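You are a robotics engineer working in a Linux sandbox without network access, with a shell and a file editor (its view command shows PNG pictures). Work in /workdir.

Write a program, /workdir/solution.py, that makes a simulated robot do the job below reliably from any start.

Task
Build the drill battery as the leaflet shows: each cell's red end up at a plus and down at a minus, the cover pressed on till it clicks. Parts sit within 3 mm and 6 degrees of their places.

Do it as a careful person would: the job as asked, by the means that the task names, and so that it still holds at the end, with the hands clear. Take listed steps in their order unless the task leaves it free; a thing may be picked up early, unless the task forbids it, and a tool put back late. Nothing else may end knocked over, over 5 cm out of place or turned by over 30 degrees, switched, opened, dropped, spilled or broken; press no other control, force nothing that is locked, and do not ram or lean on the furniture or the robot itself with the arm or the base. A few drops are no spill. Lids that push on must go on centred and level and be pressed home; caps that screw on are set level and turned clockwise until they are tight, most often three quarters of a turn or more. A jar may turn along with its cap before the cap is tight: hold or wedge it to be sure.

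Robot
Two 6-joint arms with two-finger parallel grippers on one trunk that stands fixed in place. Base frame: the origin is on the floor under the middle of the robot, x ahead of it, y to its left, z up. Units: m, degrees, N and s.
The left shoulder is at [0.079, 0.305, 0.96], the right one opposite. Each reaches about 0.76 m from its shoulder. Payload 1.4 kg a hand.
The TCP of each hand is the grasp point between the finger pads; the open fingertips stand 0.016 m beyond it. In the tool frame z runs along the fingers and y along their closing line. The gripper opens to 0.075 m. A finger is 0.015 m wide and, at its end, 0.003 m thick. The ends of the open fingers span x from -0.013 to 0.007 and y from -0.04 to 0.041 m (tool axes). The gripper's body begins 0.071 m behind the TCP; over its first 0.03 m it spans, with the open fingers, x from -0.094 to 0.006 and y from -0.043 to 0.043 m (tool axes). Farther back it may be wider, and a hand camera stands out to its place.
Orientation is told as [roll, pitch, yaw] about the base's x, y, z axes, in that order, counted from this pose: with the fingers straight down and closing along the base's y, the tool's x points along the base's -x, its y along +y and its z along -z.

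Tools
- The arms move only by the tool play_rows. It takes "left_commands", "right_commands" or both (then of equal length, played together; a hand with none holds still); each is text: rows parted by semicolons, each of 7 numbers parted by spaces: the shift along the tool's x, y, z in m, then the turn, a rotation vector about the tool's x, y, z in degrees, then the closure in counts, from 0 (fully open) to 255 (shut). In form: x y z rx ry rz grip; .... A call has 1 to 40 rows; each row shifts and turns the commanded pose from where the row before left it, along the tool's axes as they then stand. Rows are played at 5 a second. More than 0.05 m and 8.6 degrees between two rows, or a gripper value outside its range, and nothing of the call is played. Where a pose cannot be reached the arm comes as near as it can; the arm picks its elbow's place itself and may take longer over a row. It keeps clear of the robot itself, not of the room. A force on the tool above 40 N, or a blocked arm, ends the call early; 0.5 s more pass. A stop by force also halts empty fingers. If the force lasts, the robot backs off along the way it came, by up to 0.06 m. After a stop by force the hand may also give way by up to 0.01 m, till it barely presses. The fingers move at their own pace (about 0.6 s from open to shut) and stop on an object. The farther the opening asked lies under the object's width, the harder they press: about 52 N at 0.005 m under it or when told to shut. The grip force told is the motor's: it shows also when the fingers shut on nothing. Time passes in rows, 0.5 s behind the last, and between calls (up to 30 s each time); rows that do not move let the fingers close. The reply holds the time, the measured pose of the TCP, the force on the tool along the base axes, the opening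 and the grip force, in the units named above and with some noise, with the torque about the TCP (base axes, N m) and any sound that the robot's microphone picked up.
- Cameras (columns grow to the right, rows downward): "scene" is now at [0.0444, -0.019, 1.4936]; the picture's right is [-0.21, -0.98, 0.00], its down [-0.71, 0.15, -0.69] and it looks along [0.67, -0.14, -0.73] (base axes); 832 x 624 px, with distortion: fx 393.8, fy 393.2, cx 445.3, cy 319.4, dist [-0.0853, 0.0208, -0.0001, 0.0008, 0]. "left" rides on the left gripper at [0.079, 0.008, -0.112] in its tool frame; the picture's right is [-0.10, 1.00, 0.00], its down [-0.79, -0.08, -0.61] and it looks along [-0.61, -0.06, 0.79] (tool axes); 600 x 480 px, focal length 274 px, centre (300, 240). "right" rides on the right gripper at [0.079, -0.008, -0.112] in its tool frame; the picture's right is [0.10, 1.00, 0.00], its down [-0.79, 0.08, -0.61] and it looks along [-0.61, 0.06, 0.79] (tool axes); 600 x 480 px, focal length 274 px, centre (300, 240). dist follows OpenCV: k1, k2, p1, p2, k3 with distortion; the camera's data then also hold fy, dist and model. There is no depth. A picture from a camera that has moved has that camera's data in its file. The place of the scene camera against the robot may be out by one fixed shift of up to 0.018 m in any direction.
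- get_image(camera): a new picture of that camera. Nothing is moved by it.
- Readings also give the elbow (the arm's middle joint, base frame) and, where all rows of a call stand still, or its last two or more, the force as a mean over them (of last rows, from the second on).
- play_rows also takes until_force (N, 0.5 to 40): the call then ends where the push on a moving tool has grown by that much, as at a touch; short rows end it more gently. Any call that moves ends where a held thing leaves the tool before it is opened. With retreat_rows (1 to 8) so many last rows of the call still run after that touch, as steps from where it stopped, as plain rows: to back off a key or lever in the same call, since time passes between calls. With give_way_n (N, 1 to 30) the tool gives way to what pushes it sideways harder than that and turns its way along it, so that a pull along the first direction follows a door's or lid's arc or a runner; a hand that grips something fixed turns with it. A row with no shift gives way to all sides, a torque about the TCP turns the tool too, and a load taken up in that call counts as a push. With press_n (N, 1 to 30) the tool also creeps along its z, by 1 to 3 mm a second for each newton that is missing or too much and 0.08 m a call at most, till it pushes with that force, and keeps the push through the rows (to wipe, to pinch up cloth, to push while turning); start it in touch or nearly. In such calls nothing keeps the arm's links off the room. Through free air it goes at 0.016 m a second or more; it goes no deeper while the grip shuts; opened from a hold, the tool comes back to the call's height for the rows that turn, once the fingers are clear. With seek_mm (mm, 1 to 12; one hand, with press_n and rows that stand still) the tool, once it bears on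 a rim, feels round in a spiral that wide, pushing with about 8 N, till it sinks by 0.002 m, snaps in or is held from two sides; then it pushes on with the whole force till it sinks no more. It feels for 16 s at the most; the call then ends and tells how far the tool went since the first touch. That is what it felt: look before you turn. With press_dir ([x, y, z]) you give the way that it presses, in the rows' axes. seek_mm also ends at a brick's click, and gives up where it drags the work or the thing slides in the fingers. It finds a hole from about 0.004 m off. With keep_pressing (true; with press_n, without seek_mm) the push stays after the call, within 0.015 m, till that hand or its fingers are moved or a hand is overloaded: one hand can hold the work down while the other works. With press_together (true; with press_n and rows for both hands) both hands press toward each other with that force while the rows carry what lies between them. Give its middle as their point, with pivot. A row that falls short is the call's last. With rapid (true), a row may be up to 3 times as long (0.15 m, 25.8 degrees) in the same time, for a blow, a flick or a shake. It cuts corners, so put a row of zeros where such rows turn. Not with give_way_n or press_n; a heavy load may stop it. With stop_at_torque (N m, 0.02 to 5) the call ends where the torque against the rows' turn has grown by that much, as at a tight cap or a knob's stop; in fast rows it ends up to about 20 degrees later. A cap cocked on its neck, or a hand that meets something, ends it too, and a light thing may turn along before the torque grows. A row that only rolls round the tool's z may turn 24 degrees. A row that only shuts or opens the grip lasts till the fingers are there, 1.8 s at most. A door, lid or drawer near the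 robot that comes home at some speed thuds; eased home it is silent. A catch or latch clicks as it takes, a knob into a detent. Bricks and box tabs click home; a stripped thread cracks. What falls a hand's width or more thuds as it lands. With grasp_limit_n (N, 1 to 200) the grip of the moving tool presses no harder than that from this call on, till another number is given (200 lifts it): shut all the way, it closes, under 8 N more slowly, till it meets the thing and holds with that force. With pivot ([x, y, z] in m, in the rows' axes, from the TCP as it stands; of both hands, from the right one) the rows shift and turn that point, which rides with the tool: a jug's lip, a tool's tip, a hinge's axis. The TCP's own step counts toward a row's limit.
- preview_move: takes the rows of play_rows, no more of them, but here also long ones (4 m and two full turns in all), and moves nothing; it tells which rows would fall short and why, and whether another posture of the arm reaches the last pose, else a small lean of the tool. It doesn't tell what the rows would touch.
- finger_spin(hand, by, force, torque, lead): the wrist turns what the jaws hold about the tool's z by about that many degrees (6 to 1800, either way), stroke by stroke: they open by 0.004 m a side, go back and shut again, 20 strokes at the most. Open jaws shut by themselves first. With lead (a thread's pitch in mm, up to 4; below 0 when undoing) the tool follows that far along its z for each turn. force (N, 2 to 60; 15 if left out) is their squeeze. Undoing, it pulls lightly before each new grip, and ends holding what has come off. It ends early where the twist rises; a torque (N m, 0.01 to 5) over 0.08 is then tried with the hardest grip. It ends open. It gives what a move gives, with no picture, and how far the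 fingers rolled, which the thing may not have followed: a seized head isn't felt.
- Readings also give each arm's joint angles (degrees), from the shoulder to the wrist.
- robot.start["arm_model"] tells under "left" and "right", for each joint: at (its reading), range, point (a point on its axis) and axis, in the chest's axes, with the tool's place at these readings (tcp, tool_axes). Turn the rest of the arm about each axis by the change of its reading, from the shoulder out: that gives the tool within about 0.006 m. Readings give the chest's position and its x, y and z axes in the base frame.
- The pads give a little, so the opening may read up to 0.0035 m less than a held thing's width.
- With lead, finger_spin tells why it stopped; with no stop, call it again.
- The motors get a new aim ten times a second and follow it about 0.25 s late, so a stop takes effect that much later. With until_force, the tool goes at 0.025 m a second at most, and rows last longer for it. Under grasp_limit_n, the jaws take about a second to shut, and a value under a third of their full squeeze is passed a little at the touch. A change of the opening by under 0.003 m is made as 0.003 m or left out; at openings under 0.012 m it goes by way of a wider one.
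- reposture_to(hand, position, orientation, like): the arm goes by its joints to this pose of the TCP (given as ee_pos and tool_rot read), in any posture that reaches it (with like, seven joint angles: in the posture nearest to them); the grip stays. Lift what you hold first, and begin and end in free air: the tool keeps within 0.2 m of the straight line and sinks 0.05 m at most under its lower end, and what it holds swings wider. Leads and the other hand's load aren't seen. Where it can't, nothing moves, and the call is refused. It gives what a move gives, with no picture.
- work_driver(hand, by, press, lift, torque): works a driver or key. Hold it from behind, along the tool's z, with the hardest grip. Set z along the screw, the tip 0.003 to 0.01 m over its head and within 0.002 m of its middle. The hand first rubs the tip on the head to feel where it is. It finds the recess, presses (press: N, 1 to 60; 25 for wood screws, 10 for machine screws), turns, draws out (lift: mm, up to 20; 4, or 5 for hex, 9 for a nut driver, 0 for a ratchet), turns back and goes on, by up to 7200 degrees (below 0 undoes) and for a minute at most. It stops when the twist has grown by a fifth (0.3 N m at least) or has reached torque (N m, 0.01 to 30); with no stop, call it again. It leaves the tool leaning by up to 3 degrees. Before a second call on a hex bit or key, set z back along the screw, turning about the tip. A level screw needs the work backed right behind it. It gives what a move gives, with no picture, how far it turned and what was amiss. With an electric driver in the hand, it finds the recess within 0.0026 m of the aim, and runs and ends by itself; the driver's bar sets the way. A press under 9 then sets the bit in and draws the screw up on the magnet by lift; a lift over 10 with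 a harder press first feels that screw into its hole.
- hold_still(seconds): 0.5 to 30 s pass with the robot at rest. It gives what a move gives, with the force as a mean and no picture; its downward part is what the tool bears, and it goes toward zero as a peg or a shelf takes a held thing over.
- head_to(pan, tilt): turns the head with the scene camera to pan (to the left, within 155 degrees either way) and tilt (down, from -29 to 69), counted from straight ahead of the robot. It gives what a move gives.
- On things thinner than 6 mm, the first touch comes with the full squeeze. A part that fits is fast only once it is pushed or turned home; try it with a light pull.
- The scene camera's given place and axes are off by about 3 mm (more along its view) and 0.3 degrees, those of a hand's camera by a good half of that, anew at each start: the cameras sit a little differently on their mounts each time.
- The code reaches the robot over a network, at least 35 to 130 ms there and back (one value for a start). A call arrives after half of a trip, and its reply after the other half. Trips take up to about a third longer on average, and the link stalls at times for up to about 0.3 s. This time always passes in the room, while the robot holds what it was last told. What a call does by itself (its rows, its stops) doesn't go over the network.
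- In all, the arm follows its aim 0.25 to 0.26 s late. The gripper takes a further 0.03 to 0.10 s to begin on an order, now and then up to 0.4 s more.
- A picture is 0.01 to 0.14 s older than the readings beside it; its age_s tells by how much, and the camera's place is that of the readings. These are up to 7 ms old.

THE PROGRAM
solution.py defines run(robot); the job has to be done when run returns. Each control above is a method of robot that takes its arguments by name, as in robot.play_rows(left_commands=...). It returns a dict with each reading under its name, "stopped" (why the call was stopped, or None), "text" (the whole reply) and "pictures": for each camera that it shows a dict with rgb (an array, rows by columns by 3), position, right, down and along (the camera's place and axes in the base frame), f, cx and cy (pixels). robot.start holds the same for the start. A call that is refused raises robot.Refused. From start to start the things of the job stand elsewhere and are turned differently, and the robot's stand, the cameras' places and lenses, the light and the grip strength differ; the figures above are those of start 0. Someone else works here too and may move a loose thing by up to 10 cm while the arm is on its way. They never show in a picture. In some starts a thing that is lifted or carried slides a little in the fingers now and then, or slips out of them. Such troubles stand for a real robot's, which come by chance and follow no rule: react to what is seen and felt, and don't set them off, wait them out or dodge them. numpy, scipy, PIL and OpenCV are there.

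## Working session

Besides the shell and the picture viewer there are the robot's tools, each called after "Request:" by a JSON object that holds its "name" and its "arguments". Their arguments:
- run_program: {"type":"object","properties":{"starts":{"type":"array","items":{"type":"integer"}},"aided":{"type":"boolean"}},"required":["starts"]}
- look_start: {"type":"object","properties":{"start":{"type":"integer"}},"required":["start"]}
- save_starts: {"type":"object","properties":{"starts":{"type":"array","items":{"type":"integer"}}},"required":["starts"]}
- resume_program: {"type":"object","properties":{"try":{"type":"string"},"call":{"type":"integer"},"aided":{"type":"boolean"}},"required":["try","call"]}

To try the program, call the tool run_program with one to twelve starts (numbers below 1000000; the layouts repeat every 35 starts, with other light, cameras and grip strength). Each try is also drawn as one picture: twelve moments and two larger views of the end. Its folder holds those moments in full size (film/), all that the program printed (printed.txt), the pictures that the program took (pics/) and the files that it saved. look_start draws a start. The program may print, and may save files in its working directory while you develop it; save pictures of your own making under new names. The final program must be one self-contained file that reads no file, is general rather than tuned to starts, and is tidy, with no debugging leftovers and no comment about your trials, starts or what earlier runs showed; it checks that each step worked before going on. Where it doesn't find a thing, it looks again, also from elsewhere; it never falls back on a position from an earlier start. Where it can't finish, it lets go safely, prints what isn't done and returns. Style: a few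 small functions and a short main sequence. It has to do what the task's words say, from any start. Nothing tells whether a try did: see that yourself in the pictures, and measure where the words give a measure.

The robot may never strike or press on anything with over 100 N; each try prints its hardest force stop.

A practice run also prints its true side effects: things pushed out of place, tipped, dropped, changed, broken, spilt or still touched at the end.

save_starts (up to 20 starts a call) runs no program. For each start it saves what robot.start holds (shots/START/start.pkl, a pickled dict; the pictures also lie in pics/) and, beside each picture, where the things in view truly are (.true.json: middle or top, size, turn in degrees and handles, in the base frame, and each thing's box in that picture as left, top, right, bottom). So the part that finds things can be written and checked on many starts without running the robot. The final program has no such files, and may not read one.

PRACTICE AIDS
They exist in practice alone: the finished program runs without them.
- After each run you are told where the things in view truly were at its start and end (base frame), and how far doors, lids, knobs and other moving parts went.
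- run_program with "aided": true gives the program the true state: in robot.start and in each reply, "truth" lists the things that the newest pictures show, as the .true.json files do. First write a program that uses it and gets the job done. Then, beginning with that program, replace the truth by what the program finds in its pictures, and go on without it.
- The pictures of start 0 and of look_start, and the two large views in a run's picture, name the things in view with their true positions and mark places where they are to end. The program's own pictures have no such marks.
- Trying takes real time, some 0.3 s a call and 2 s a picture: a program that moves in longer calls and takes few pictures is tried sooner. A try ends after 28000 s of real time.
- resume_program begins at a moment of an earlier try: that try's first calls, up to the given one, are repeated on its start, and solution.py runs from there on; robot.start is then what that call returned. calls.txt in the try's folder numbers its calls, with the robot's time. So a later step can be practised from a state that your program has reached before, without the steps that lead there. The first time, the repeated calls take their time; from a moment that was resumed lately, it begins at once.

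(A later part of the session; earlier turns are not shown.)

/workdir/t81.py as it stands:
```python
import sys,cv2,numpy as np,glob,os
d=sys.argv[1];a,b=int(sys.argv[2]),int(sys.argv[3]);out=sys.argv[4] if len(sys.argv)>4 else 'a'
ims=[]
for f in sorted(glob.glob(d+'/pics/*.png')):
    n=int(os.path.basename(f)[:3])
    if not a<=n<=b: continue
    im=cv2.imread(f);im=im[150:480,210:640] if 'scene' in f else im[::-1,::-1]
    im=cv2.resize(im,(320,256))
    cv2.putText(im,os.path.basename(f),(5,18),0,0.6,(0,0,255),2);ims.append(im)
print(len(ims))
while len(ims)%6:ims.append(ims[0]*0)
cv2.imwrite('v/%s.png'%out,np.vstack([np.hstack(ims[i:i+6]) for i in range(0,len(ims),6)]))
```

View /workdir/v/a.png

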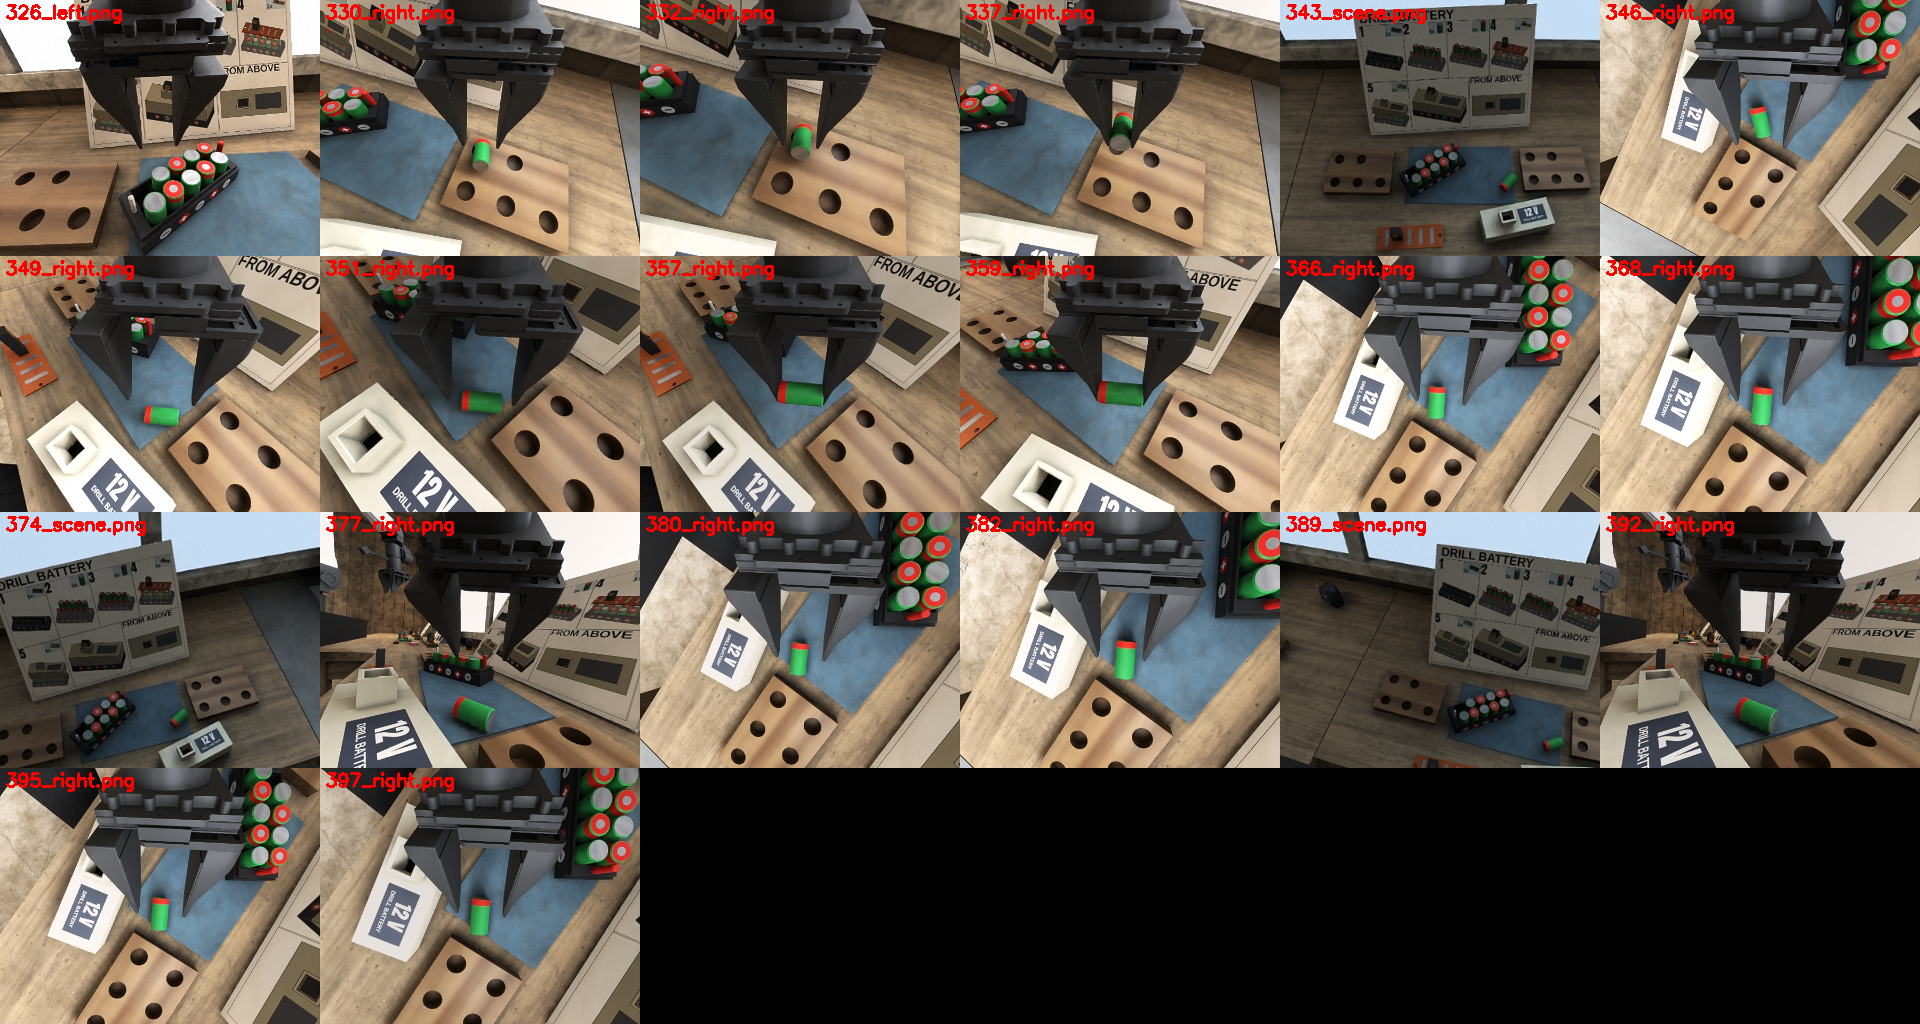

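```bash
cd /workdir && python t81.py runs/035_start260 403 530 && sed -n 296,345p runs/035_start260/calls.txt | tr '\n' ';' ; echo; cat parts/f_plan.py parts/d_arm.py
```

```text
40
296 581.9 s get_image;297 588.7 s play_rows;298 589.5 s reposture_to;299 591.1 s play_rows;300 599.5 s play_rows;301 600.7 s head_to;302 600.8 s get_image;303 622.1 s reposture_to;304 630.8 s play_rows;305 630.9 s get_image;306 648.2 s play_rows;307 648.3 s get_image;308 650.0 s play_rows;309 650.1 s get_image;310 654.3 s play_rows;311 655.3 s play_rows;312 656.3 s play_rows;313 657.8 s play_rows;314 659.8 s play_rows;315 660.0 s get_image;316 662.9 s play_rows;317 663.0 s get_image;318 665.8 s play_rows;319 667.6 s play_rows;320 668.6 s play_rows;321 670.2 s play_rows;322 684.6 s play_rows;323 684.7 s get_image;324 686.6 s play_rows;325 686.7 s get_image;326 688.6 s play_rows;327 689.5 s reposture_to;328 691.7 s play_rows;329 700.3 s play_rows;330 701.6 s head_to;331 701.7 s get_image;332 725.0 s reposture_to;333 730.6 s play_rows;334 730.7 s get_image;335 749.5 s play_rows;336 749.6 s get_image;337 751.3 s play_rows;338 751.4 s get_image;339 753.3 s play_rows;340 754.1 s reposture_to;341 756.4 s play_rows;342 765.0 s play_rows;343 766.0 s play_rows;344 767.5 s head_to;345 767.6 s get_image;
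# ---------------------------------------------------------------- planning grips and ways

Grip = namedtuple("Grip", "grasps costs width opening")
Plan = namedtuple("Plan", "cost arm grip grasp start goal")
NO_PLAN = Plan(np.inf, None, None, None, None, None)

TILTS = np.r_[-45:55:5, 55:66:2.5]
SPINS = np.arange(0, 360, 15)
LIFT = 0.06
ABOVE = (0, LIFT)
TIPS = shift(z=-0.008)
POSTS = ((-68, 0.008), (68, 0.005))
HIDING = ((5 - TILTS).clip(0) / 12) ** 2  # at such tilts a wide part hides the case from the hand's camera


def grip_at(x, z, heading, width, opening, surcharge=0):
    """Tool poses in a part's frame, from above at every tilt, with the fingers' ends on a point of the part."""
    grasps = shift(x / 1000, 0, z / 1000) @ turn("z", heading) @ turn("y", -TILTS) @ DOWN @ TIPS
    return Grip(grasps, ((TILTS - 10) / 35) ** 2 + surcharge, width, opening)


GRIPS = {
    CASE.name: [grip_at(0, 19, heading, 0.060, 0.075) for heading in (0, 180)]
    + [grip_at(x, 45, heading, width, 0.032, 0.7) for x, width in POSTS for heading in SPINS[::2]],
    BOARD.name: [grip_at(-25, 36, heading, 0.021, 0.044, HIDING) for heading in (90, 270)],
    COVER.name: [grip_at(-25, 52, heading, 0.032, 0.054, HIDING) for heading in (90, 270)],
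}


def cell_grip(grasps, cost, width, opening):
    """A grip on a cell; it costs more where the hand's camera would see the cell end on."""
    end_on = norm(carry(grasps, [LENS])[:, 0, :2], axis=1) < 0.02
    return Grip(grasps, cost + 5 * end_on, width, opening)


STANDING_CELL_GRIPS = [cell_grip(*grip_at(0, 38, 0, 0.022, 0.046))]
FALLEN_CELL_GRIPS = STANDING_CELL_GRIPS + [
    cell_grip(CENTRE @ turn("y", np.arange(0, 360, 10)) @ TIPS, 1, 0.022, 0.046),
    cell_grip(CENTRE @ turn("x", np.array([90, -90])) @ TIPS, 1, CELL_LENGTH, 0.064)]
CRAMPED_CELL_GRIPS = [
    cell_grip(shift(0, aside, z) @ turn("y", np.arange(0, 360, 15)) @ shift(z=-0.011), cost, 0.022, 0.031)
    for aside, cost in ((0, 6), (-0.006, 8), (0.006, 8)) for z in np.linspace(0.006, 0.037, 5)
] + [cell_grip(CENTRE @ turn("x", np.array([90, -90])) @ shift(aside, 0, -0.014), 6, CELL_LENGTH, 0.056)
     for aside in (-0.007, 0.007)]


def hand_balls(width):
    """Centres (tool frame) and radii of balls that stand for the hand."""
    fingers_ = [a + share * (b - a) for f in fingers(width) for a, b in f[[(0, 4), (1, 5), (2, 9), (3, 10)], :]
                for share in (0, 0.12, 0.3, 0.6, 1)]
    body = list(product((-0.094, -0.042, 0.01), (-0.046 - width / 2, -0.03, 0.03, 0.046 + width / 2), [-0.071]))
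    bulk = [LENS, (0.04, 0, -0.125), (-0.044, 0, -0.13), (-0.044, 0, -0.19)]
    return np.vstack([fingers_, body, bulk]), np.r_[np.zeros(len(fingers_) + len(body)), 0.018, 0.02, 0.05, 0.05]


def clearance(tools, width, solids, load=()):
    """The least gap between the hand (with the load's points) and the solids or the bench, for each tool pose.

    Low down, where a cell block may stand, the gap to the bench counts for less; fingertips may just brush it.
    The gap to a large solid, whose ends are less certain, counts half.
    """
    centres, radii = hand_balls(width)
    points = carry(tools, np.vstack([centres, *load]))
    radii = np.pad(radii, (0, points.shape[-2] - len(radii)))
    gaps = points[..., 2] - radii - BENCH
    gaps = np.maximum(gaps - BLOCK_HEIGHT, 0.25 * gaps + 0.0015 * (radii == 0))
    for solid in solids:
        near, weight = distance(tools[..., :3, 3], solid) < 0.2, 0.5 if solid.half.max() > 0.2 else 1
        gaps[near] = np.minimum(gaps[near], weight * (distance(points[near], solid) - radii))
    return gaps.min(-1)


def strain(arm, tools, slack):
    """How near tool poses bring the joints to their limits; infinite beyond them."""
    q = arm.joints(tools)
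    room = np.minimum(q - LOWEST, HIGHEST - q) + slack
    twisted = 0.4 * ((q[..., 4] - 90) / 90) ** 2 + 0.2 * (q[..., 5] / 110) ** 2
    stretched = ((55 - q[..., 2]).clip(0) / 22) ** 2
    shunned = sum(0.7 * np.exp(-(norm(q - posture, axis=-1) / 25) ** 2) for posture in arm.shunned)
    return np.where(room.min(-1) > 0, np.exp(-room / 8).sum(-1) + twisted + stretched + shunned, np.inf)


def backed(tools, away, up):
    """Tool poses raised by up, and moved level by away in the sense in which the hand's camera looks.

    They rise at right angles to the fingers' closing line.
    """
    ahead, closing = unit(tools[..., :3, :3] @ -LENS * [1, 1, 0]), tools[..., :3, 1]
    step = away * ahead + up * unit([0, 0, 1] - closing[..., 2:] * closing)
    return shift(*np.moveaxis(step, -1, 0)) @ tools


def stance_cost(arm, tools, lookout, width, solids, slack=0):
    """The cost of coming down to each tool pose from the lookout; slack forgives so many degrees and millimetres."""
    cost = np.maximum(strain(arm, tools, slack), strain(arm, backed(tools, *lookout), slack))
    cost += (tools[..., 2, 1] / 0.45) ** 2
    able = np.isfinite(cost)
    if solids and able.any():
        gap = np.min([clearance(backed(tools[able], *at), width, solids) for at in ((0, 0), (0, 0.02), lookout)], 0)
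        gap += slack / 1000
        cost[able] += np.where(gap > 0.001, 3 * np.exp(-gap / 0.005), np.inf)
    return cost


def spun(kind, poses):
    """The poses, and for a cell also each of them turned about its own axis."""
    return (np.reshape(poses, (-1, 1, 4, 4)) @ turn("z", SPINS if kind in CELLS else np.zeros(1))).reshape(-1, 4, 4)


def plan_transfers(arms, kind, start, goals, lookout, solids):
    """For each goal, the cheapest arm and grip that take a part there from start."""
    starts, ends = spun(kind, start), spun(kind, goals)
    grips = GRIPS.get(kind.name, STANDING_CELL_GRIPS if upright(start) and upright(goals[0]) else FALLEN_CELL_GRIPS)
    plans = [NO_PLAN] * len(goals)
    for grip, arm in product(grips + CRAMPED_CELL_GRIPS * (kind in CELLS), arms):
        if grip.costs.min() > costs(plans).min():
            continue
        taking = stance_cost(arm, starts[:, None] @ grip.grasps, ABOVE, grip.opening, solids) + grip.costs
        able = np.isfinite(taking.min(0))
        if not able.any():
            continue
        taking, grasps = taking[:, able], grip.grasps[able]
        total = stance_cost(arm, ends[:, None] @ grasps, lookout, grip.width + 0.01, solids) + taking.min(0)
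        for n, table in enumerate(np.split(total, len(goals))):
            spin, k = np.unravel_index(table.argmin(), table.shape)
            if table[spin, k] < plans[n].cost:
                first, last = starts[taking[:, k].argmin()], ends[n * len(starts) + spin]
                plans[n] = Plan(table[spin, k], arm, grip, grasps[k], first, last)
    return plans


def costs(plans):
    return np.array([plan.cost for plan in plans])


def seating_costs(arms, kind, goals, lookout, solids):
    """For each goal, the cost of bringing a larger part there in the grip that suits best."""
    return np.min([stance_cost(arm, goals[:, None] @ grip.grasps, lookout, grip.width + 0.01, solids) + grip.costs
                   for arm, grip in product(arms, GRIPS[kind.name])], (0, 2))


def plan_relay(arms, thing, goal, lookout, stands, solids):
    """The first leg of a part's best way to the goal.

    That way is straight, or stands the part on one of the stands first; a fallen cell may be laid there before that.
    """
    def legs(start, goals, lookout=ABOVE):
        return plan_transfers(arms, thing.kind, start, goals, lookout, solids)

    plans = legs(thing.pose, [goal], lookout) if upright(thing.pose) else [NO_PLAN]
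    if plans[0].cost < 3.3 or not len(stands):
        return plans[0]
    onward = costs([legs(stand, [goal], lookout)[0] for stand in stands])
    plans += legs(thing.pose, stands)
    rest = np.r_[0.5 * plans[0].cost, onward]
    if thing.kind in CELLS and not upright(thing.pose):
        stand = stands[onward.argmin()]
        beds = np.vstack(stands[::len(stands) // 5 + 1, None] @ turn("z", SPINS[::2]) @ LYING)
        plans += legs(thing.pose, beds)
        rest = np.r_[rest, onward.min() + 0.5 * costs(legs(stand, beds))]
    return plans[np.argmin(0.5 * costs(plans) + rest)]
# ---------------------------------------------------------------- an arm

SHOULDER = np.array([0, 1.0, 0, 0, 0, 0])
DRAG = np.array([0.58, 1.1, 1.1, 1.33, 1.1, 0.93])
BACKLASH = np.array([0.16, 0.08, 0.03, 0.05, 0.11, 0.08])
LEAST_STEP = np.array([0.2, 0.55, 0.45, 0.15, 0.12, 0.12])
SCATTER = np.array([0.13, 0.3, 0.3, 0.17, 0.13, 0.13])
STIFFNESS = np.radians([80, 80, 80, 10, 10, 10])
ERROR_SPREAD = np.r_[0.7, 1, 1, 4, 3, 3, [0.015] * 3, [0.002] * 3]
PARKED = np.array([-50, -5, 103, 72, 90, 0.0])
WIDEST = 0.075


def drag(q):
    """How far each joint trails its aim; the shoulder's friction grows with its load."""
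    return DRAG + 0.9 * np.sin(np.radians(q[1])) * SHOULDER


class Arm:
    """Moves one arm despite its joints' friction, and learns how far its readings are off.

    q holds the joint angles, way the sense in which each joint last moved, and aim the angles last commanded;
    bias is the part of their difference that friction does not explain.
    errors holds six joint offsets, a shift of the arm's base and a shift of its camera.
    load is the thing in the fingers, and held its pose in the tool's frame.
    shunned lists postures that led to setbacks.
    """

    def __init__(self, robot, side):
        self.robot, self.side, self.sign = robot, side, 1 if side == "left" else -1
        self.way, self.bias, self.closure = np.zeros(6), np.array([0, -0.3, -0.25, -0.1, 0, 0]), 0
        self.load, self.held, self.heard, self.shunned = None, None, "", []
        self.read(robot.start)
        self.aim = self.q.copy()
        self.mount = inv(forward(self.sign, self.q)) @ camera_pose(robot.start["pictures"][side])
        self.mount[:3, 3] = LENS + [0, 0.0077 * self.sign, 0]
        self.errors, self.sightings, self.centrings = np.zeros(12), [], []

    def read(self, reply):
        turned = Rotation.from_euler("xyz", reply[self.side + "_tool_rot"], degrees=True)
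        self.q = inverse(self.sign, pose(reply[self.side + "_ee_pos"], turned) @ DOWN) - self.way * BACKLASH
        self.width = reply[self.side + "_width"]
        self.heard += reply["text"]
        self.reply = reply  #DBG

    def tool(self, q=None):
        return shift(*self.errors[6:9]) @ forward(self.sign, (self.q if q is None else q) + self.errors[:6])

    def eye(self):
        return shift(*self.errors[9:]) @ self.mount

    def joints(self, T):
        return inverse(self.sign, shift(*-self.errors[6:9]) @ T) - self.errors[:6]

    def cargo(self):
        """Points all over each solid of the load, in the tool's frame."""
        return [lattice(solid) for solid in self.load.hull(self.held)] if self.load else []

    def look(self):
        view = View(self.robot.get_image(camera=self.side)["pictures"][self.side])
        view.pose = self.tool() @ self.eye()
        return view

    def calibrate(self):
        """Fits the errors to where things were seen, and to held things lying midway between the fingers."""
        def misfit(errors):
            self.errors = errors
            seen = twist(inv(known) @ self.tool(q) @ self.eye() @ found) / spread
            aside = [(self.eye() @ point)[1] / 3e-4 for point in self.centrings]
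            return np.r_[np.arcsinh(seen.ravel()), aside, errors / ERROR_SPREAD]

        q, found, known, spread = (np.array(column) for column in zip(*self.sightings))
        self.errors = least_squares(misfit, self.errors, x_scale=ERROR_SPREAD).x

    def play(self, aims):
        """Commands the joint angles row by row, halving rows that are too long."""
        route = np.array([self.aim, *aims])
        while True:
            poses = forward(self.sign, route)
            steps = twist(inv(poses[:-1]) @ poses[1:]) * np.repeat([1, 180 / np.pi], 3)
            long = np.flatnonzero((norm(steps[:, :3], axis=1) > 0.045) | (norm(steps[:, 3:], axis=1) > 8))
            if not len(long):
                break
            route = np.insert(route, long + 1, (route[long] + route[long + 1]) / 2, axis=0)
        for first in range(0, len(steps), 40):
            stopped = self.send(steps[first:first + 40], route[min(first + 40, len(steps))])
            if stopped:
                raise Setback("the %s arm %s" % (self.side, stopped))

    def send(self, steps, aim, **options):
        """Plays rows that end at the aim; returns why they were stopped, if they were."""
        rows = [" ".join("%.6f" % value for value in step) + " %d" % self.closure for step in steps]
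        reply = self.robot.play_rows(**{self.side + "_commands": ";".join(rows)}, **options)
        self.read(reply)
        self.aim = self.q.copy() if reply["stopped"] else aim
        trace("play", self, self.aim, len(rows))  #DBG
        return reply["stopped"]

    def anchor(self):
        """Commands the present pose outright, since a stop of either arm or a seek shifts what is commanded."""
        q = self.q.clip(LOWEST, HIGHEST)
        T = forward(self.sign, q) @ inv(DOWN)
        angles = Rotation.from_matrix(T[:3, :3]).as_euler("xyz", degrees=True)
        self.read(self.robot.reposture_to(hand=self.side, position=T[:3, 3].tolist(), orientation=angles.tolist(),
                                          like=np.insert(q, 2, 0).tolist()))
        self.aim = q

    def follow(self, path, kick=0.0, free=True):
        """Moves along joint angles, leading each joint by its drag; a move through free air teaches the bias."""
        start, aims = self.q, []
        moving = np.abs(path - start).max(0) > 0.1
        for before, after in zip([start, *path], path):
            self.way = np.where(moving & (after != before), np.sign(after - before), self.way)
            lead = self.way * drag(after)
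            aims.append(self.bias + np.where(moving, after + lead, start + 0.3 * lead))
        self.play([aims[0] + kick * moving * self.way * drag(start), *aims[1:], aims[-1]])
        slid = self.way * (self.q - [start, *path][-min(len(path) + 1, 5)]) > 0.4
        trace("follow", self, start, path[-1], self.way * moving, slid & free)  #DBG
        self.bias += 0.2 * free * slid * (path[-1] - self.q).clip(-0.5, 0.5)

    def glide(self, goal, pace=0.012, free=True):
        """Moves the tool straight to the goal, by pace metres a row at most."""
        here = self.tool()
        step = twist(inv(here) @ goal)
        count = int(max(norm(step[:3]), 0.2 * norm(step[3:])) / pace) + 1
        line = np.array([here @ untwist(step * k / count) for k in range(1, count + 1)])
        self.follow(self.joints(line).clip(LOWEST - 2, HIGHEST + 2), free=free)

    def rise(self, height, pace=0.012):
        self.glide(shift(z=height) @ self.tool(), pace, free=False)

    def arc(self):
        """For each metre that the shoulder alone raises the load: how the load moves, and how the joints turn."""
        step = twist(inv(self.tool() @ self.held) @ self.tool(self.q + 0.1 * SHOULDER) @ self.held)
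        return step / step[2], 0.1 * SHOULDER / step[2]

    def dip(self, depth):
        """Lowers the load by the shoulder alone, which keeps it to a known arc."""
        self.follow(self.q - np.outer([0.6, 1], depth * self.arc()[1]), free=False)

    def settle(self, goal, held, weights, tolerance):
        """Nudges as few joints as will do, till the held frame lies near the goal; returns how many nudges it took."""
        kick = np.array([0.2, 0.1, 0.1, 0.2, 0.2, 0.2])
        for nudges in range(7):
            misses = twist(inv(goal) @ self.tool(self.q + np.eye(7, 6, -1) * 0.1) @ held) @ weights.T
            trace("settle", self, misses[0])  #DBG
            if norm(misses[0]) < tolerance * (1 + nudges / 8):
                break
            slopes, choices = (misses[1:] - misses[0]).T / 0.1, []
            for used in map(np.array, list(product((0, 1), repeat=6))[1:]):
                lever = slopes * used
                step = -np.linalg.solve(lever.T @ lever + np.eye(6) * 1e-8, lever.T @ misses[0])
                step = np.sign(step) * np.abs(step).clip(LEAST_STEP, 3) * used
                choices.append((norm(misses[0] + slopes @ step) ** 2 + norm(SCATTER * lever) ** 2, step))
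            start, step = self.q, min(choices, key=lambda choice: choice[0])[1]
            self.follow(np.array([start + step]), kick, free=False)
            kick += 0.12 * ((self.q - start) * step < 0.3 * step ** 2)
        return nudges

    def push(self, point, force):
        """Bears down on a point fixed to the tool by offsetting the soft joints' aims, and eases off again."""
        heights = (self.tool(self.q + np.eye(7, 6, -1) * 0.1) @ [*point, 1])[:, 2]
        offset = force * (heights[0] - heights[1:]) / np.radians(0.1) / STIFFNESS
        self.way, rest = np.sign(offset), self.q + self.bias
        aim = rest + offset + np.clip(offset, -drag(self.q), drag(self.q))
        self.play([*np.linspace(self.aim, aim, 6)[1:], aim, aim, *np.linspace(aim, rest, 4)])

    def feel(self):
        """Bears down lightly on the load and feels round till it sinks in."""
        if not self.send(np.zeros((2, 6)), self.aim, press_n=8, seek_mm=4, press_dir=(-self.tool()[2, :3]).tolist()):
            self.anchor()

    def parked(self):
        return np.abs(self.q - PARKED).max() < 8

    def set_opening(self, opening):
        self.closure = int(round(255 * (1 - min(opening, WIDEST) / WIDEST)))

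    def next_width(self):
        """How far apart the fingers will be during the next move."""
        return self.width if self.load else WIDEST * (1 - self.closure / 255)

    def grip(self, opening):
        self.set_opening(opening)
        self.play([self.q + self.bias + 0.3 * self.way * drag(self.q)] * 2)
```

View /workdir/v/a.png

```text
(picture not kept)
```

```bash
cd /workdir && cat parts/a_geometry.py parts/b_shapes.py parts/z_debug.py build.py
```

```text
"""Builds the drill battery: two rows of cells, the link board, then the cover.

Poses are 4 x 4 matrices in metres; angles are in degrees; the parts' sizes are in millimetres.
"""
from collections import Counter, namedtuple
from contextlib import suppress
from copy import copy
from itertools import cycle, islice, product

import cv2
import numpy as np
from numpy.linalg import inv, norm
from scipy.optimize import least_squares
from scipy.spatial.transform import Rotation


class Setback(Exception):
    """A step did not work out."""


# ---------------------------------------------------------------- geometry

def shift(x=0.0, y=0.0, z=0.0):
    T = np.tile(np.eye(4), np.broadcast(x, y, z).shape + (1, 1))
    T[..., 0, 3], T[..., 1, 3], T[..., 2, 3] = x, y, z
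    return T


def turn(axis, degrees):
    i, j = {"x": (1, 2), "y": (2, 0), "z": (0, 1)}[axis]
    angle = np.radians(degrees)
    T = np.tile(np.eye(4), np.shape(angle) + (1, 1))
    T[..., i, i] = T[..., j, j] = np.cos(angle)
    T[..., j, i], T[..., i, j] = np.sin(angle), -np.sin(angle)
    return T


def poses_at(xs, ys, yaws):
    x, y, yaw = np.array(list(product(xs, ys, yaws))).T
    return shift(x, y) @ turn("z", yaw)


def pose(position, rotation):
    T = shift(*position)
    T[:3, :3] = rotation.as_matrix()
    return T


def twist(T):
    """A pose as six numbers: shift, then rotation vector in radians."""
    return np.concatenate([T[..., :3, 3], Rotation.from_matrix(T[..., :3, :3]).as_rotvec()], -1)


def untwist(six):
    return pose(six[:3], Rotation.from_rotvec(six[3:]))


def carry(T, points):
    return np.asarray(points) @ np.swapaxes(T[..., :3, :3], -1, -2) + T[..., None, :3, 3]


def unit(v):
    return v / (norm(v, axis=-1, keepdims=True) + 1e-12)


def yaw_of(T):
    return np.degrees(np.arctan2(T[1, 0], T[0, 0]))


def lean_of(T):
    return np.degrees(np.arccos(np.clip(T[2, 2], -1, 1)))


def upright(T):
    return lean_of(T) < 8


def level(T, z):
    return shift(T[0, 3], T[1, 3], z) @ turn("z", yaw_of(T))


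def apart(A, B):
    return norm(A[:2, 3] - B[:2, 3])


# ---------------------------------------------------------------- kinematics

DOWN = turn("y", 180)
WRIST_TO_TCP = shift(0.044, 0, 0.1663)
LENS = np.array([0.079, 0, -0.1125])
LOWEST = np.array([-140, -80, 27, -84, 8, -113.0])
HIGHEST = np.array([100, 112, 168, 84, 172, 113.0])


def forward(sign, q):
    """The tool's pose for joint angles q of the left (sign 1) or right (sign -1) arm."""
    q = np.moveaxis(q, -1, 0)
    return (shift(0.06, 0.3 * sign, 0.96) @ turn("z", -sign * q[0]) @ shift(0.02) @ turn("y", q[1])
            @ shift(z=0.264) @ turn("y", q[2] - 90) @ shift(0.245, 0, 0.06) @ turn("y", q[3] - 90)
            @ shift(z=-0.074) @ turn("x", sign * (q[4] - 90)) @ turn("z", sign * q[5]) @ DOWN @ WRIST_TO_TCP)


def inverse(sign, T):
    """Joint angles for tool poses; a pose beyond reach gets a stretched elbow."""
    x, y, z = np.moveaxis((T @ inv(WRIST_TO_TCP))[..., :3, 3] - [0.06, 0.3 * sign, 0.96], -1, 0)
    swing = np.degrees(np.arctan2(y, x))
    M = turn("z", -swing) @ T @ DOWN
    pitch = np.arctan2(M[..., 0, 2], M[..., 2, 2])
    out, up = np.hypot(x, y) - 0.02 + 0.074 * np.sin(pitch), z + 0.074 * np.cos(pitch)
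    upper, fore = 0.264, np.hypot(0.245, 0.06)
    bend = np.arccos(np.clip((out ** 2 + up ** 2 - upper ** 2 - fore ** 2) / (2 * upper * fore), -1, 1))
    shoulder = np.arctan2(out, up) - np.arctan2(fore * np.sin(bend), upper + fore * np.cos(bend))
    elbow = bend + np.arctan2(0.06, 0.245)
    side = np.pi / 2 - sign * np.arcsin(np.clip(M[..., 1, 2], -1, 1))
    roll = sign * np.arctan2(M[..., 1, 0], M[..., 1, 1])
    angles = [np.radians(-sign * swing), shoulder, elbow, pitch + np.pi - shoulder - elbow, side, roll]
    return np.degrees(np.stack(angles, -1))
# ---------------------------------------------------------------- shapes

Solid = namedtuple("Solid", "round frame half colour")

BLACK, PIT, GREY, SILVER = (36, 36, 40), (12, 12, 14), (65, 66, 70), (190, 190, 198)
WHITE, RED, GREEN, ORANGE = (190, 190, 195), (165, 35, 30), (22, 90, 38), (180, 80, 35)
BEIGE, SLATE, WOOD, UNKNOWN = (200, 198, 180), (85, 88, 110), (102, 85, 70), (0, 0, 0)


def box(x, y, z, colour=UNKNOWN):
    low, high = np.array([x, y, z]).T / 1000
    return Solid(False, shift(*(low + high) / 2), np.abs(high - low) / 2, colour)


def rod(x, y, z, width, colour=UNKNOWN, lying=0):
    frame = shift(*np.array([x, y, np.mean(z)]) / 1000) @ turn("x", lying)
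    return Solid(True, frame, np.array([width, width, z[1] - z[0]]) / 2000, colour)


def placed(shape, T):
    return [solid._replace(frame=T @ solid.frame) for solid in shape]


def corners(shape):
    signs = np.array(list(product((1, -1), repeat=3)))
    return np.vstack([carry(solid.frame, signs * solid.half) for solid in shape])


def lattice(solid):
    """Points all over a solid's box, 25 mm apart at most."""
    return carry(solid.frame, list(product(*[np.linspace(-h, h, int(h / 0.0125) + 2) for h in solid.half])))


def distance(points, solid):
    """How far each point lies outside the solid."""
    local = np.abs((points - solid.frame[:3, 3]) @ solid.frame[:3, :3])
    if solid.round:
        local[..., 0], local[..., 1] = np.hypot(local[..., 0], local[..., 1]), -1
    over = local - solid.half
    return norm(over.clip(0), axis=-1) + over.max(-1).clip(None, 0)


BENCH, BLOCK_HEIGHT = 0.74, 0.016
CELL_LENGTH, FLOOR, LEDGE = 0.043, 0.004, 0.0226
CENTRE = shift(z=CELL_LENGTH / 2)
FLIP = CENTRE @ turn("x", 180) @ inv(CENTRE)
LYING = shift(z=0.0112) @ turn("y", 90) @ inv(CENTRE)

Pocket = namedtuple("Pocket", "x y plus")
ROWS = [[Pocket(25 * k, 12.4 * side, (k % 2 == 0) == (side < 0)) for k in range(-2, 3)] for side in (1, -1)]


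def case_shape():
    """The red post stands at -x, the white one at +x."""
    shape = [box((-61.9, 61.9), (-24.7, 24.7), (0, 3.7), PIT), box((-61.9, 61.9), (-0.6, 0.6), (0, 28.8), PIT),
             rod(-68, 0, (29.8, 54.5), 8, RED), rod(68, 0, (29.8, 54.5), 5, (250, 250, 250))]
    shape += [box((x - 0.6, x + 0.6), (-24.7, 24.7), (0, 28.8), PIT) for x in (-37.5, -12.5, 12.5, 37.5)]
    for s in (1, -1):
        shape += [box((-77, 77), (s * 24.7, s * 30), (0, 22.6), BLACK),
                  box((s * 61.9, s * 77), (-30, 30), (0, 22.6), BLACK),
                  box((-74.2, 74.2), (s * 24.7, s * 27), (22.6, 29.8), BLACK),
                  box((s * 61.9, s * 74.2), (-27, 27), (22.6, 29.8), BLACK),
                  box((-61.9, 61.9), (s * 24.69, s * 24.7), (0, 29.79), PIT),
                  box((s * 61.89, s * 61.9), (-24.7, 24.7), (0, 29.79), PIT)]
    for x, y, plus in ROWS[0] + ROWS[1]:
        shape += [rod(x, 30.4 * np.sign(y), (13.4, 13.5), 14, RED if plus else WHITE, lying=90),
                  rod(x, y, (3.75, 3.85), 18, (110, 20, 20) if plus else GREY)]
    return shape


def cell_shape():
    return [rod(0, 0, (0, 0.1), 19.6, SILVER), rod(0, 0, (1.4, 34.8), 22.4, GREEN),
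            rod(0, 0, (34.8, 41.4), 22.7, RED), rod(0, 0, (41.4, 41.5), 22.4, GREEN),
            rod(0, 0, (42.8, 42.9), 19.7, (215, 70, 62)), rod(0, 0, (42.9, 43), 8, SILVER)]


def board_shape():
    shape = [box((-73.5, 73.5), (-24.8, 24.8), (0, 2), ORANGE), box((-35.6, -14.4), (-7.6, 7.6), (2, 48.7), BLACK),
             rod(-68, 0, (2, 2.1), 9.2, (70, 58, 45)), rod(68, 0, (2, 2.1), 6.2, (70, 58, 45))]
    shape += [box((x - 4, x + 4), (-17, 17), (2, 2.1), WHITE) for x in (-50, 0, 25, 50)]
    return shape + [box((-31, -19), (s * 7.6, s * 8.1), (32.6, 46.6), (200, 130, 30)) for s in (1, -1)]


def cover_shape():
    return [box((-77, 77), (-30, 30), (0, 37), BEIGE), box((-41, -9), (-13, 13), (37, 59.8), BEIGE),
            box((-37.2, -12.8), (-9.1, 9.1), (59.8, 59.9), (70, 68, 55)), box((4, 64), (-17, 17), (37, 37.1), SLATE)]


def block_shape():
    holes = [rod(x, y, (16, 16.1), 25, (50, 38, 30)) for x, y in ((-27, -55), (-27, 0), (-27, 55), (27, 0), (27, 55))]
    return [box((-55, 55), (-80, 80), (0, 16), (100, 76, 58))] + holes


def leaflet_shape():
    """The leaning sheet with its drawings; the origin lies in the middle of its front foot."""
    drawings = [(170, 217, 106, 195), (162, 227, 6, 96), (167, 223, -93, -4), (157, 230, -192, -104),
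                (22, 97, 105, 195), (27, 120, -45, 93), (41, 97, -195, -57)]
    sheet = [box((0, 302), (-210, 210), (-2, 0), (170, 160, 150))]
    return placed(sheet + [box(d[:2], d[2:], (0, 1), GREY) for d in drawings], turn("y", -60))


Kind = namedtuple("Kind", "name shape hull")
PLUS_CELL = Kind("cell with its red end up", cell_shape(), [rod(0, 0, (0, 43), 22)])
MINUS_CELL = Kind("cell with its red end down", placed(cell_shape(), FLIP), PLUS_CELL.hull)
CASE = Kind("case", case_shape(),
            [box((-77, 77), (-30, 30), (0, 30)), rod(-68, 0, (0, 56), 8), rod(68, 0, (0, 56), 5)])
BOARD = Kind("link board", board_shape(),
             [box((-73.5, 73.5), (-25, 25), (0, 2)), box((-35.6, -14.4), (-7.7, 7.7), (2, 50))])
COVER = Kind("cover", cover_shape(),
             [box((-77, 77), (-30, 30), (0, 37)), box((-41, -9), (-13, 13), (37, 60))])
MAT = Kind("mat",
           [box((-75, 75), (-130, 130), (0, 3), (70, 95, 120)), box((-100, 100), (-150, 150), (-1, 0), WOOD)], [])
BLOCK = Kind("cell block", block_shape(), [box((-55, 55), (-80, 80), (0, 14))])
LEAFLET = Kind("leaflet", leaflet_shape(), placed([box((25, 305), (-215, 215), (-90, 5))], turn("y", -60)))
CELLS = (PLUS_CELL, MINUS_CELL)
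SOCKET = rod(0, 0, (0, 13), 23.5)
PLATFORM = box((-300, 155), (-450, 450), (700, 900))

FINGER = np.array([(7, 0, 16), (7, 3, 16), (-8, 0, 16), (-8, 3, 16), (8, 0, -60), (8, 22, -52), (4, 26, -70),
                   (-68, 0, -70), (-68, 8, -70), (-68, 0, -36), (-68, 8, -36)]) / 1000


def fingers(width):
    """The corners of both fingers in the tool's frame."""
    return [(FINGER + [0, width / 2, 0]) * [1, side, 1] for side in (1, -1)]


PALM = np.array(list(product((-0.094, 0.012), (-0.055, 0.055), (-0.062, -0.1))))
import pickle as _pickle
_LOG=[];_TXT=[]
np.set_printoptions(precision=2,suppress=True,linewidth=200)
def mm(T):
    t=twist(T);return np.r_[t[:3]*1000,np.degrees(t[3:])].round(1)
_ROBOT=[None,0,0.]
def note(*a):
    with open('notes.txt','a') as f: print('[%d %.0f]'%(_ROBOT[1],_ROBOT[2]),*a,file=f)
def trace(kind,arm,*a):
    r=arm.reply
    if kind=='play':
        _LOG.append((kind,arm.side,arm.q.copy(),a[0].copy(),r[arm.side+'_contact_force'],r[arm.side+'_wrist_torque'],r.get(arm.side+'_mean force'),_ROBOT[1]))
        extra=[l for l in r['text'].split('\n') if not l.startswith(("clock","left_","right_","chest","head ","left joints","right joints"))]
        if extra or r['stopped']: note('TEXT',r['stopped'],extra)
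    else: _LOG.append((kind,arm.side,arm.bias.copy(),*a,_ROBOT[1]))
def _plain(x):
    if isinstance(x,Kind): return x.name
    if isinstance(x,Thing): return dict(kind=x.kind.name,pose=x.pose,parts=_plain(x.parts))
    if isinstance(x,Arm): return dict(side=x.side,q=x.q.copy(),aim=x.aim.copy(),errors=x.errors.copy(),mount=x.mount,width=x.width,bias=x.bias.copy())
    if isinstance(x,(tuple,list)): return [_plain(y) for y in x]
    return x.copy() if isinstance(x,np.ndarray) else x
def keep(*a): _LOG.append((*_plain(a),_ROBOT[1]))
class _Spy:
    def __init__(s,r): s.r=r;s.start=r.start;s.Refused=r.Refused;s.truth=r.start.get('truth')
    def __getattr__(s,n):
        def call(**k):
            _ROBOT[1]+=1
            r=getattr(s.r,n)(**k);_ROBOT[2]=r.get('clock',_ROBOT[2])
            if n=='get_image':
                s.truth=r.get('truth');p=dict(r['pictures'][k['camera']])
                _LOG.append(('pic',k['camera'],p,s.truth,_ROBOT[1]))
            return r
        return call
_run=run
def run(robot):
    _ROBOT[0]=_Spy(robot)
    try: _run(_ROBOT[0])
    finally:
        for k,l in enumerate(_LOG):
            if l[0]=='pic': l[2]['rgb']=cv2.imencode('.png',np.ascontiguousarray(l[2]['rgb']))[1]
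        _pickle.dump(_LOG,open('log.pkl','wb'))
import glob,sys,re
final='final' in sys.argv
extra=[a for a in sys.argv[1:] if a.endswith('.py')]
files=sorted(glob.glob('/workdir/parts/[a-y]_*.py'))+extra+([] if final else ['/workdir/parts/z_debug.py'])
text='\n\n'.join(open(f).read() for f in files)
if final: text=''.join(l for l in text.splitlines(True) if '#DBG' not in l)
open('/workdir/solution.py','w').write(text);compile(text,'solution.py','exec');print(len(text.splitlines()),'lines')
```

```bash
cd /workdir && ls; ls old; grep -l "def run" *.py | xargs ls -lt | head; 
```

```text
build.py
cal.py
cal2.py
cal3.py
cal4.py
cal5.py
cal6.py
chk.py
dev.py
e1.py
e2.py
e21.py
e22.py
e23.py
e24.py
e3.py
ed.py
heads.py
kin0.py
lying.py
mlog.py
mont.py
old
p26.py
parts
pics
runs
shots
sm.sh
solution.py
src
start0
stats.py
t1.py
t10.py
t11.py
t12.py
t13.py
t14.py
t15.py
t16.py
t17.py
t18.py
t19.py
t2.py
t20.py
t21.py
t22.py
t23.py
t24.py
t25.py
t26.py
t27.py
t28.py
t29.py
t3.py
t30.py
t31.py
t32.py
t33.py
t34.py
t35.py
t36.py
t37.py
t38.py
t4.py
t40.py
t41.py
t42.py
t43.py
t44.py
t45.py
t46.py
t47.py
t48.py
t49.py
t5.py
t50.py
t51.py
t52.py
t53.py
t54.py
t55.py
t56.py
t57.py
t58.py
t59.py
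t6.py
t60.py
t61.py
t62.py
t63.py
t64.py
t65.py
t66.py
t67.py
t68.py
t7.py
t70.py
t71.py
t72.py
t73.py
t74.py
t75.py
t76.py
t77.py
t78.py
t79.py
t8.py
t80.py
t81.py
t9.py
truths.py
v
worlds.py
x_cam.py
x_drop.py
x_drop2.py
x_off.py
x_pulse.py
x_push.py
x_seek.py
x_survey.py
x_sync.py
cal.py
cal2.py
cal3.py
dev.py
g_job_v1.py
src
v16
v17
v18
v19
v20
v21
v22
v23
v24
v25
v26
v27
-rw-r--r-- 1 agent agent 72826 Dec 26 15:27 solution.py
-rw-r--r-- 1 agent agent  1463 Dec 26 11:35 x_push.py
-rw-r--r-- 1 agent agent  1597 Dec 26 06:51 x_sync.py
-rw-r--r-- 1 agent agent   802 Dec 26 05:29 x_seek.py
-rw-r--r-- 1 agent agent   763 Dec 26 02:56 x_cam.py
-rw-r--r-- 1 agent agent   860 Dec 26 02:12 x_pulse.py
-rw-r--r-- 1 agent agent   358 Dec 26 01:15 x_survey.py
```

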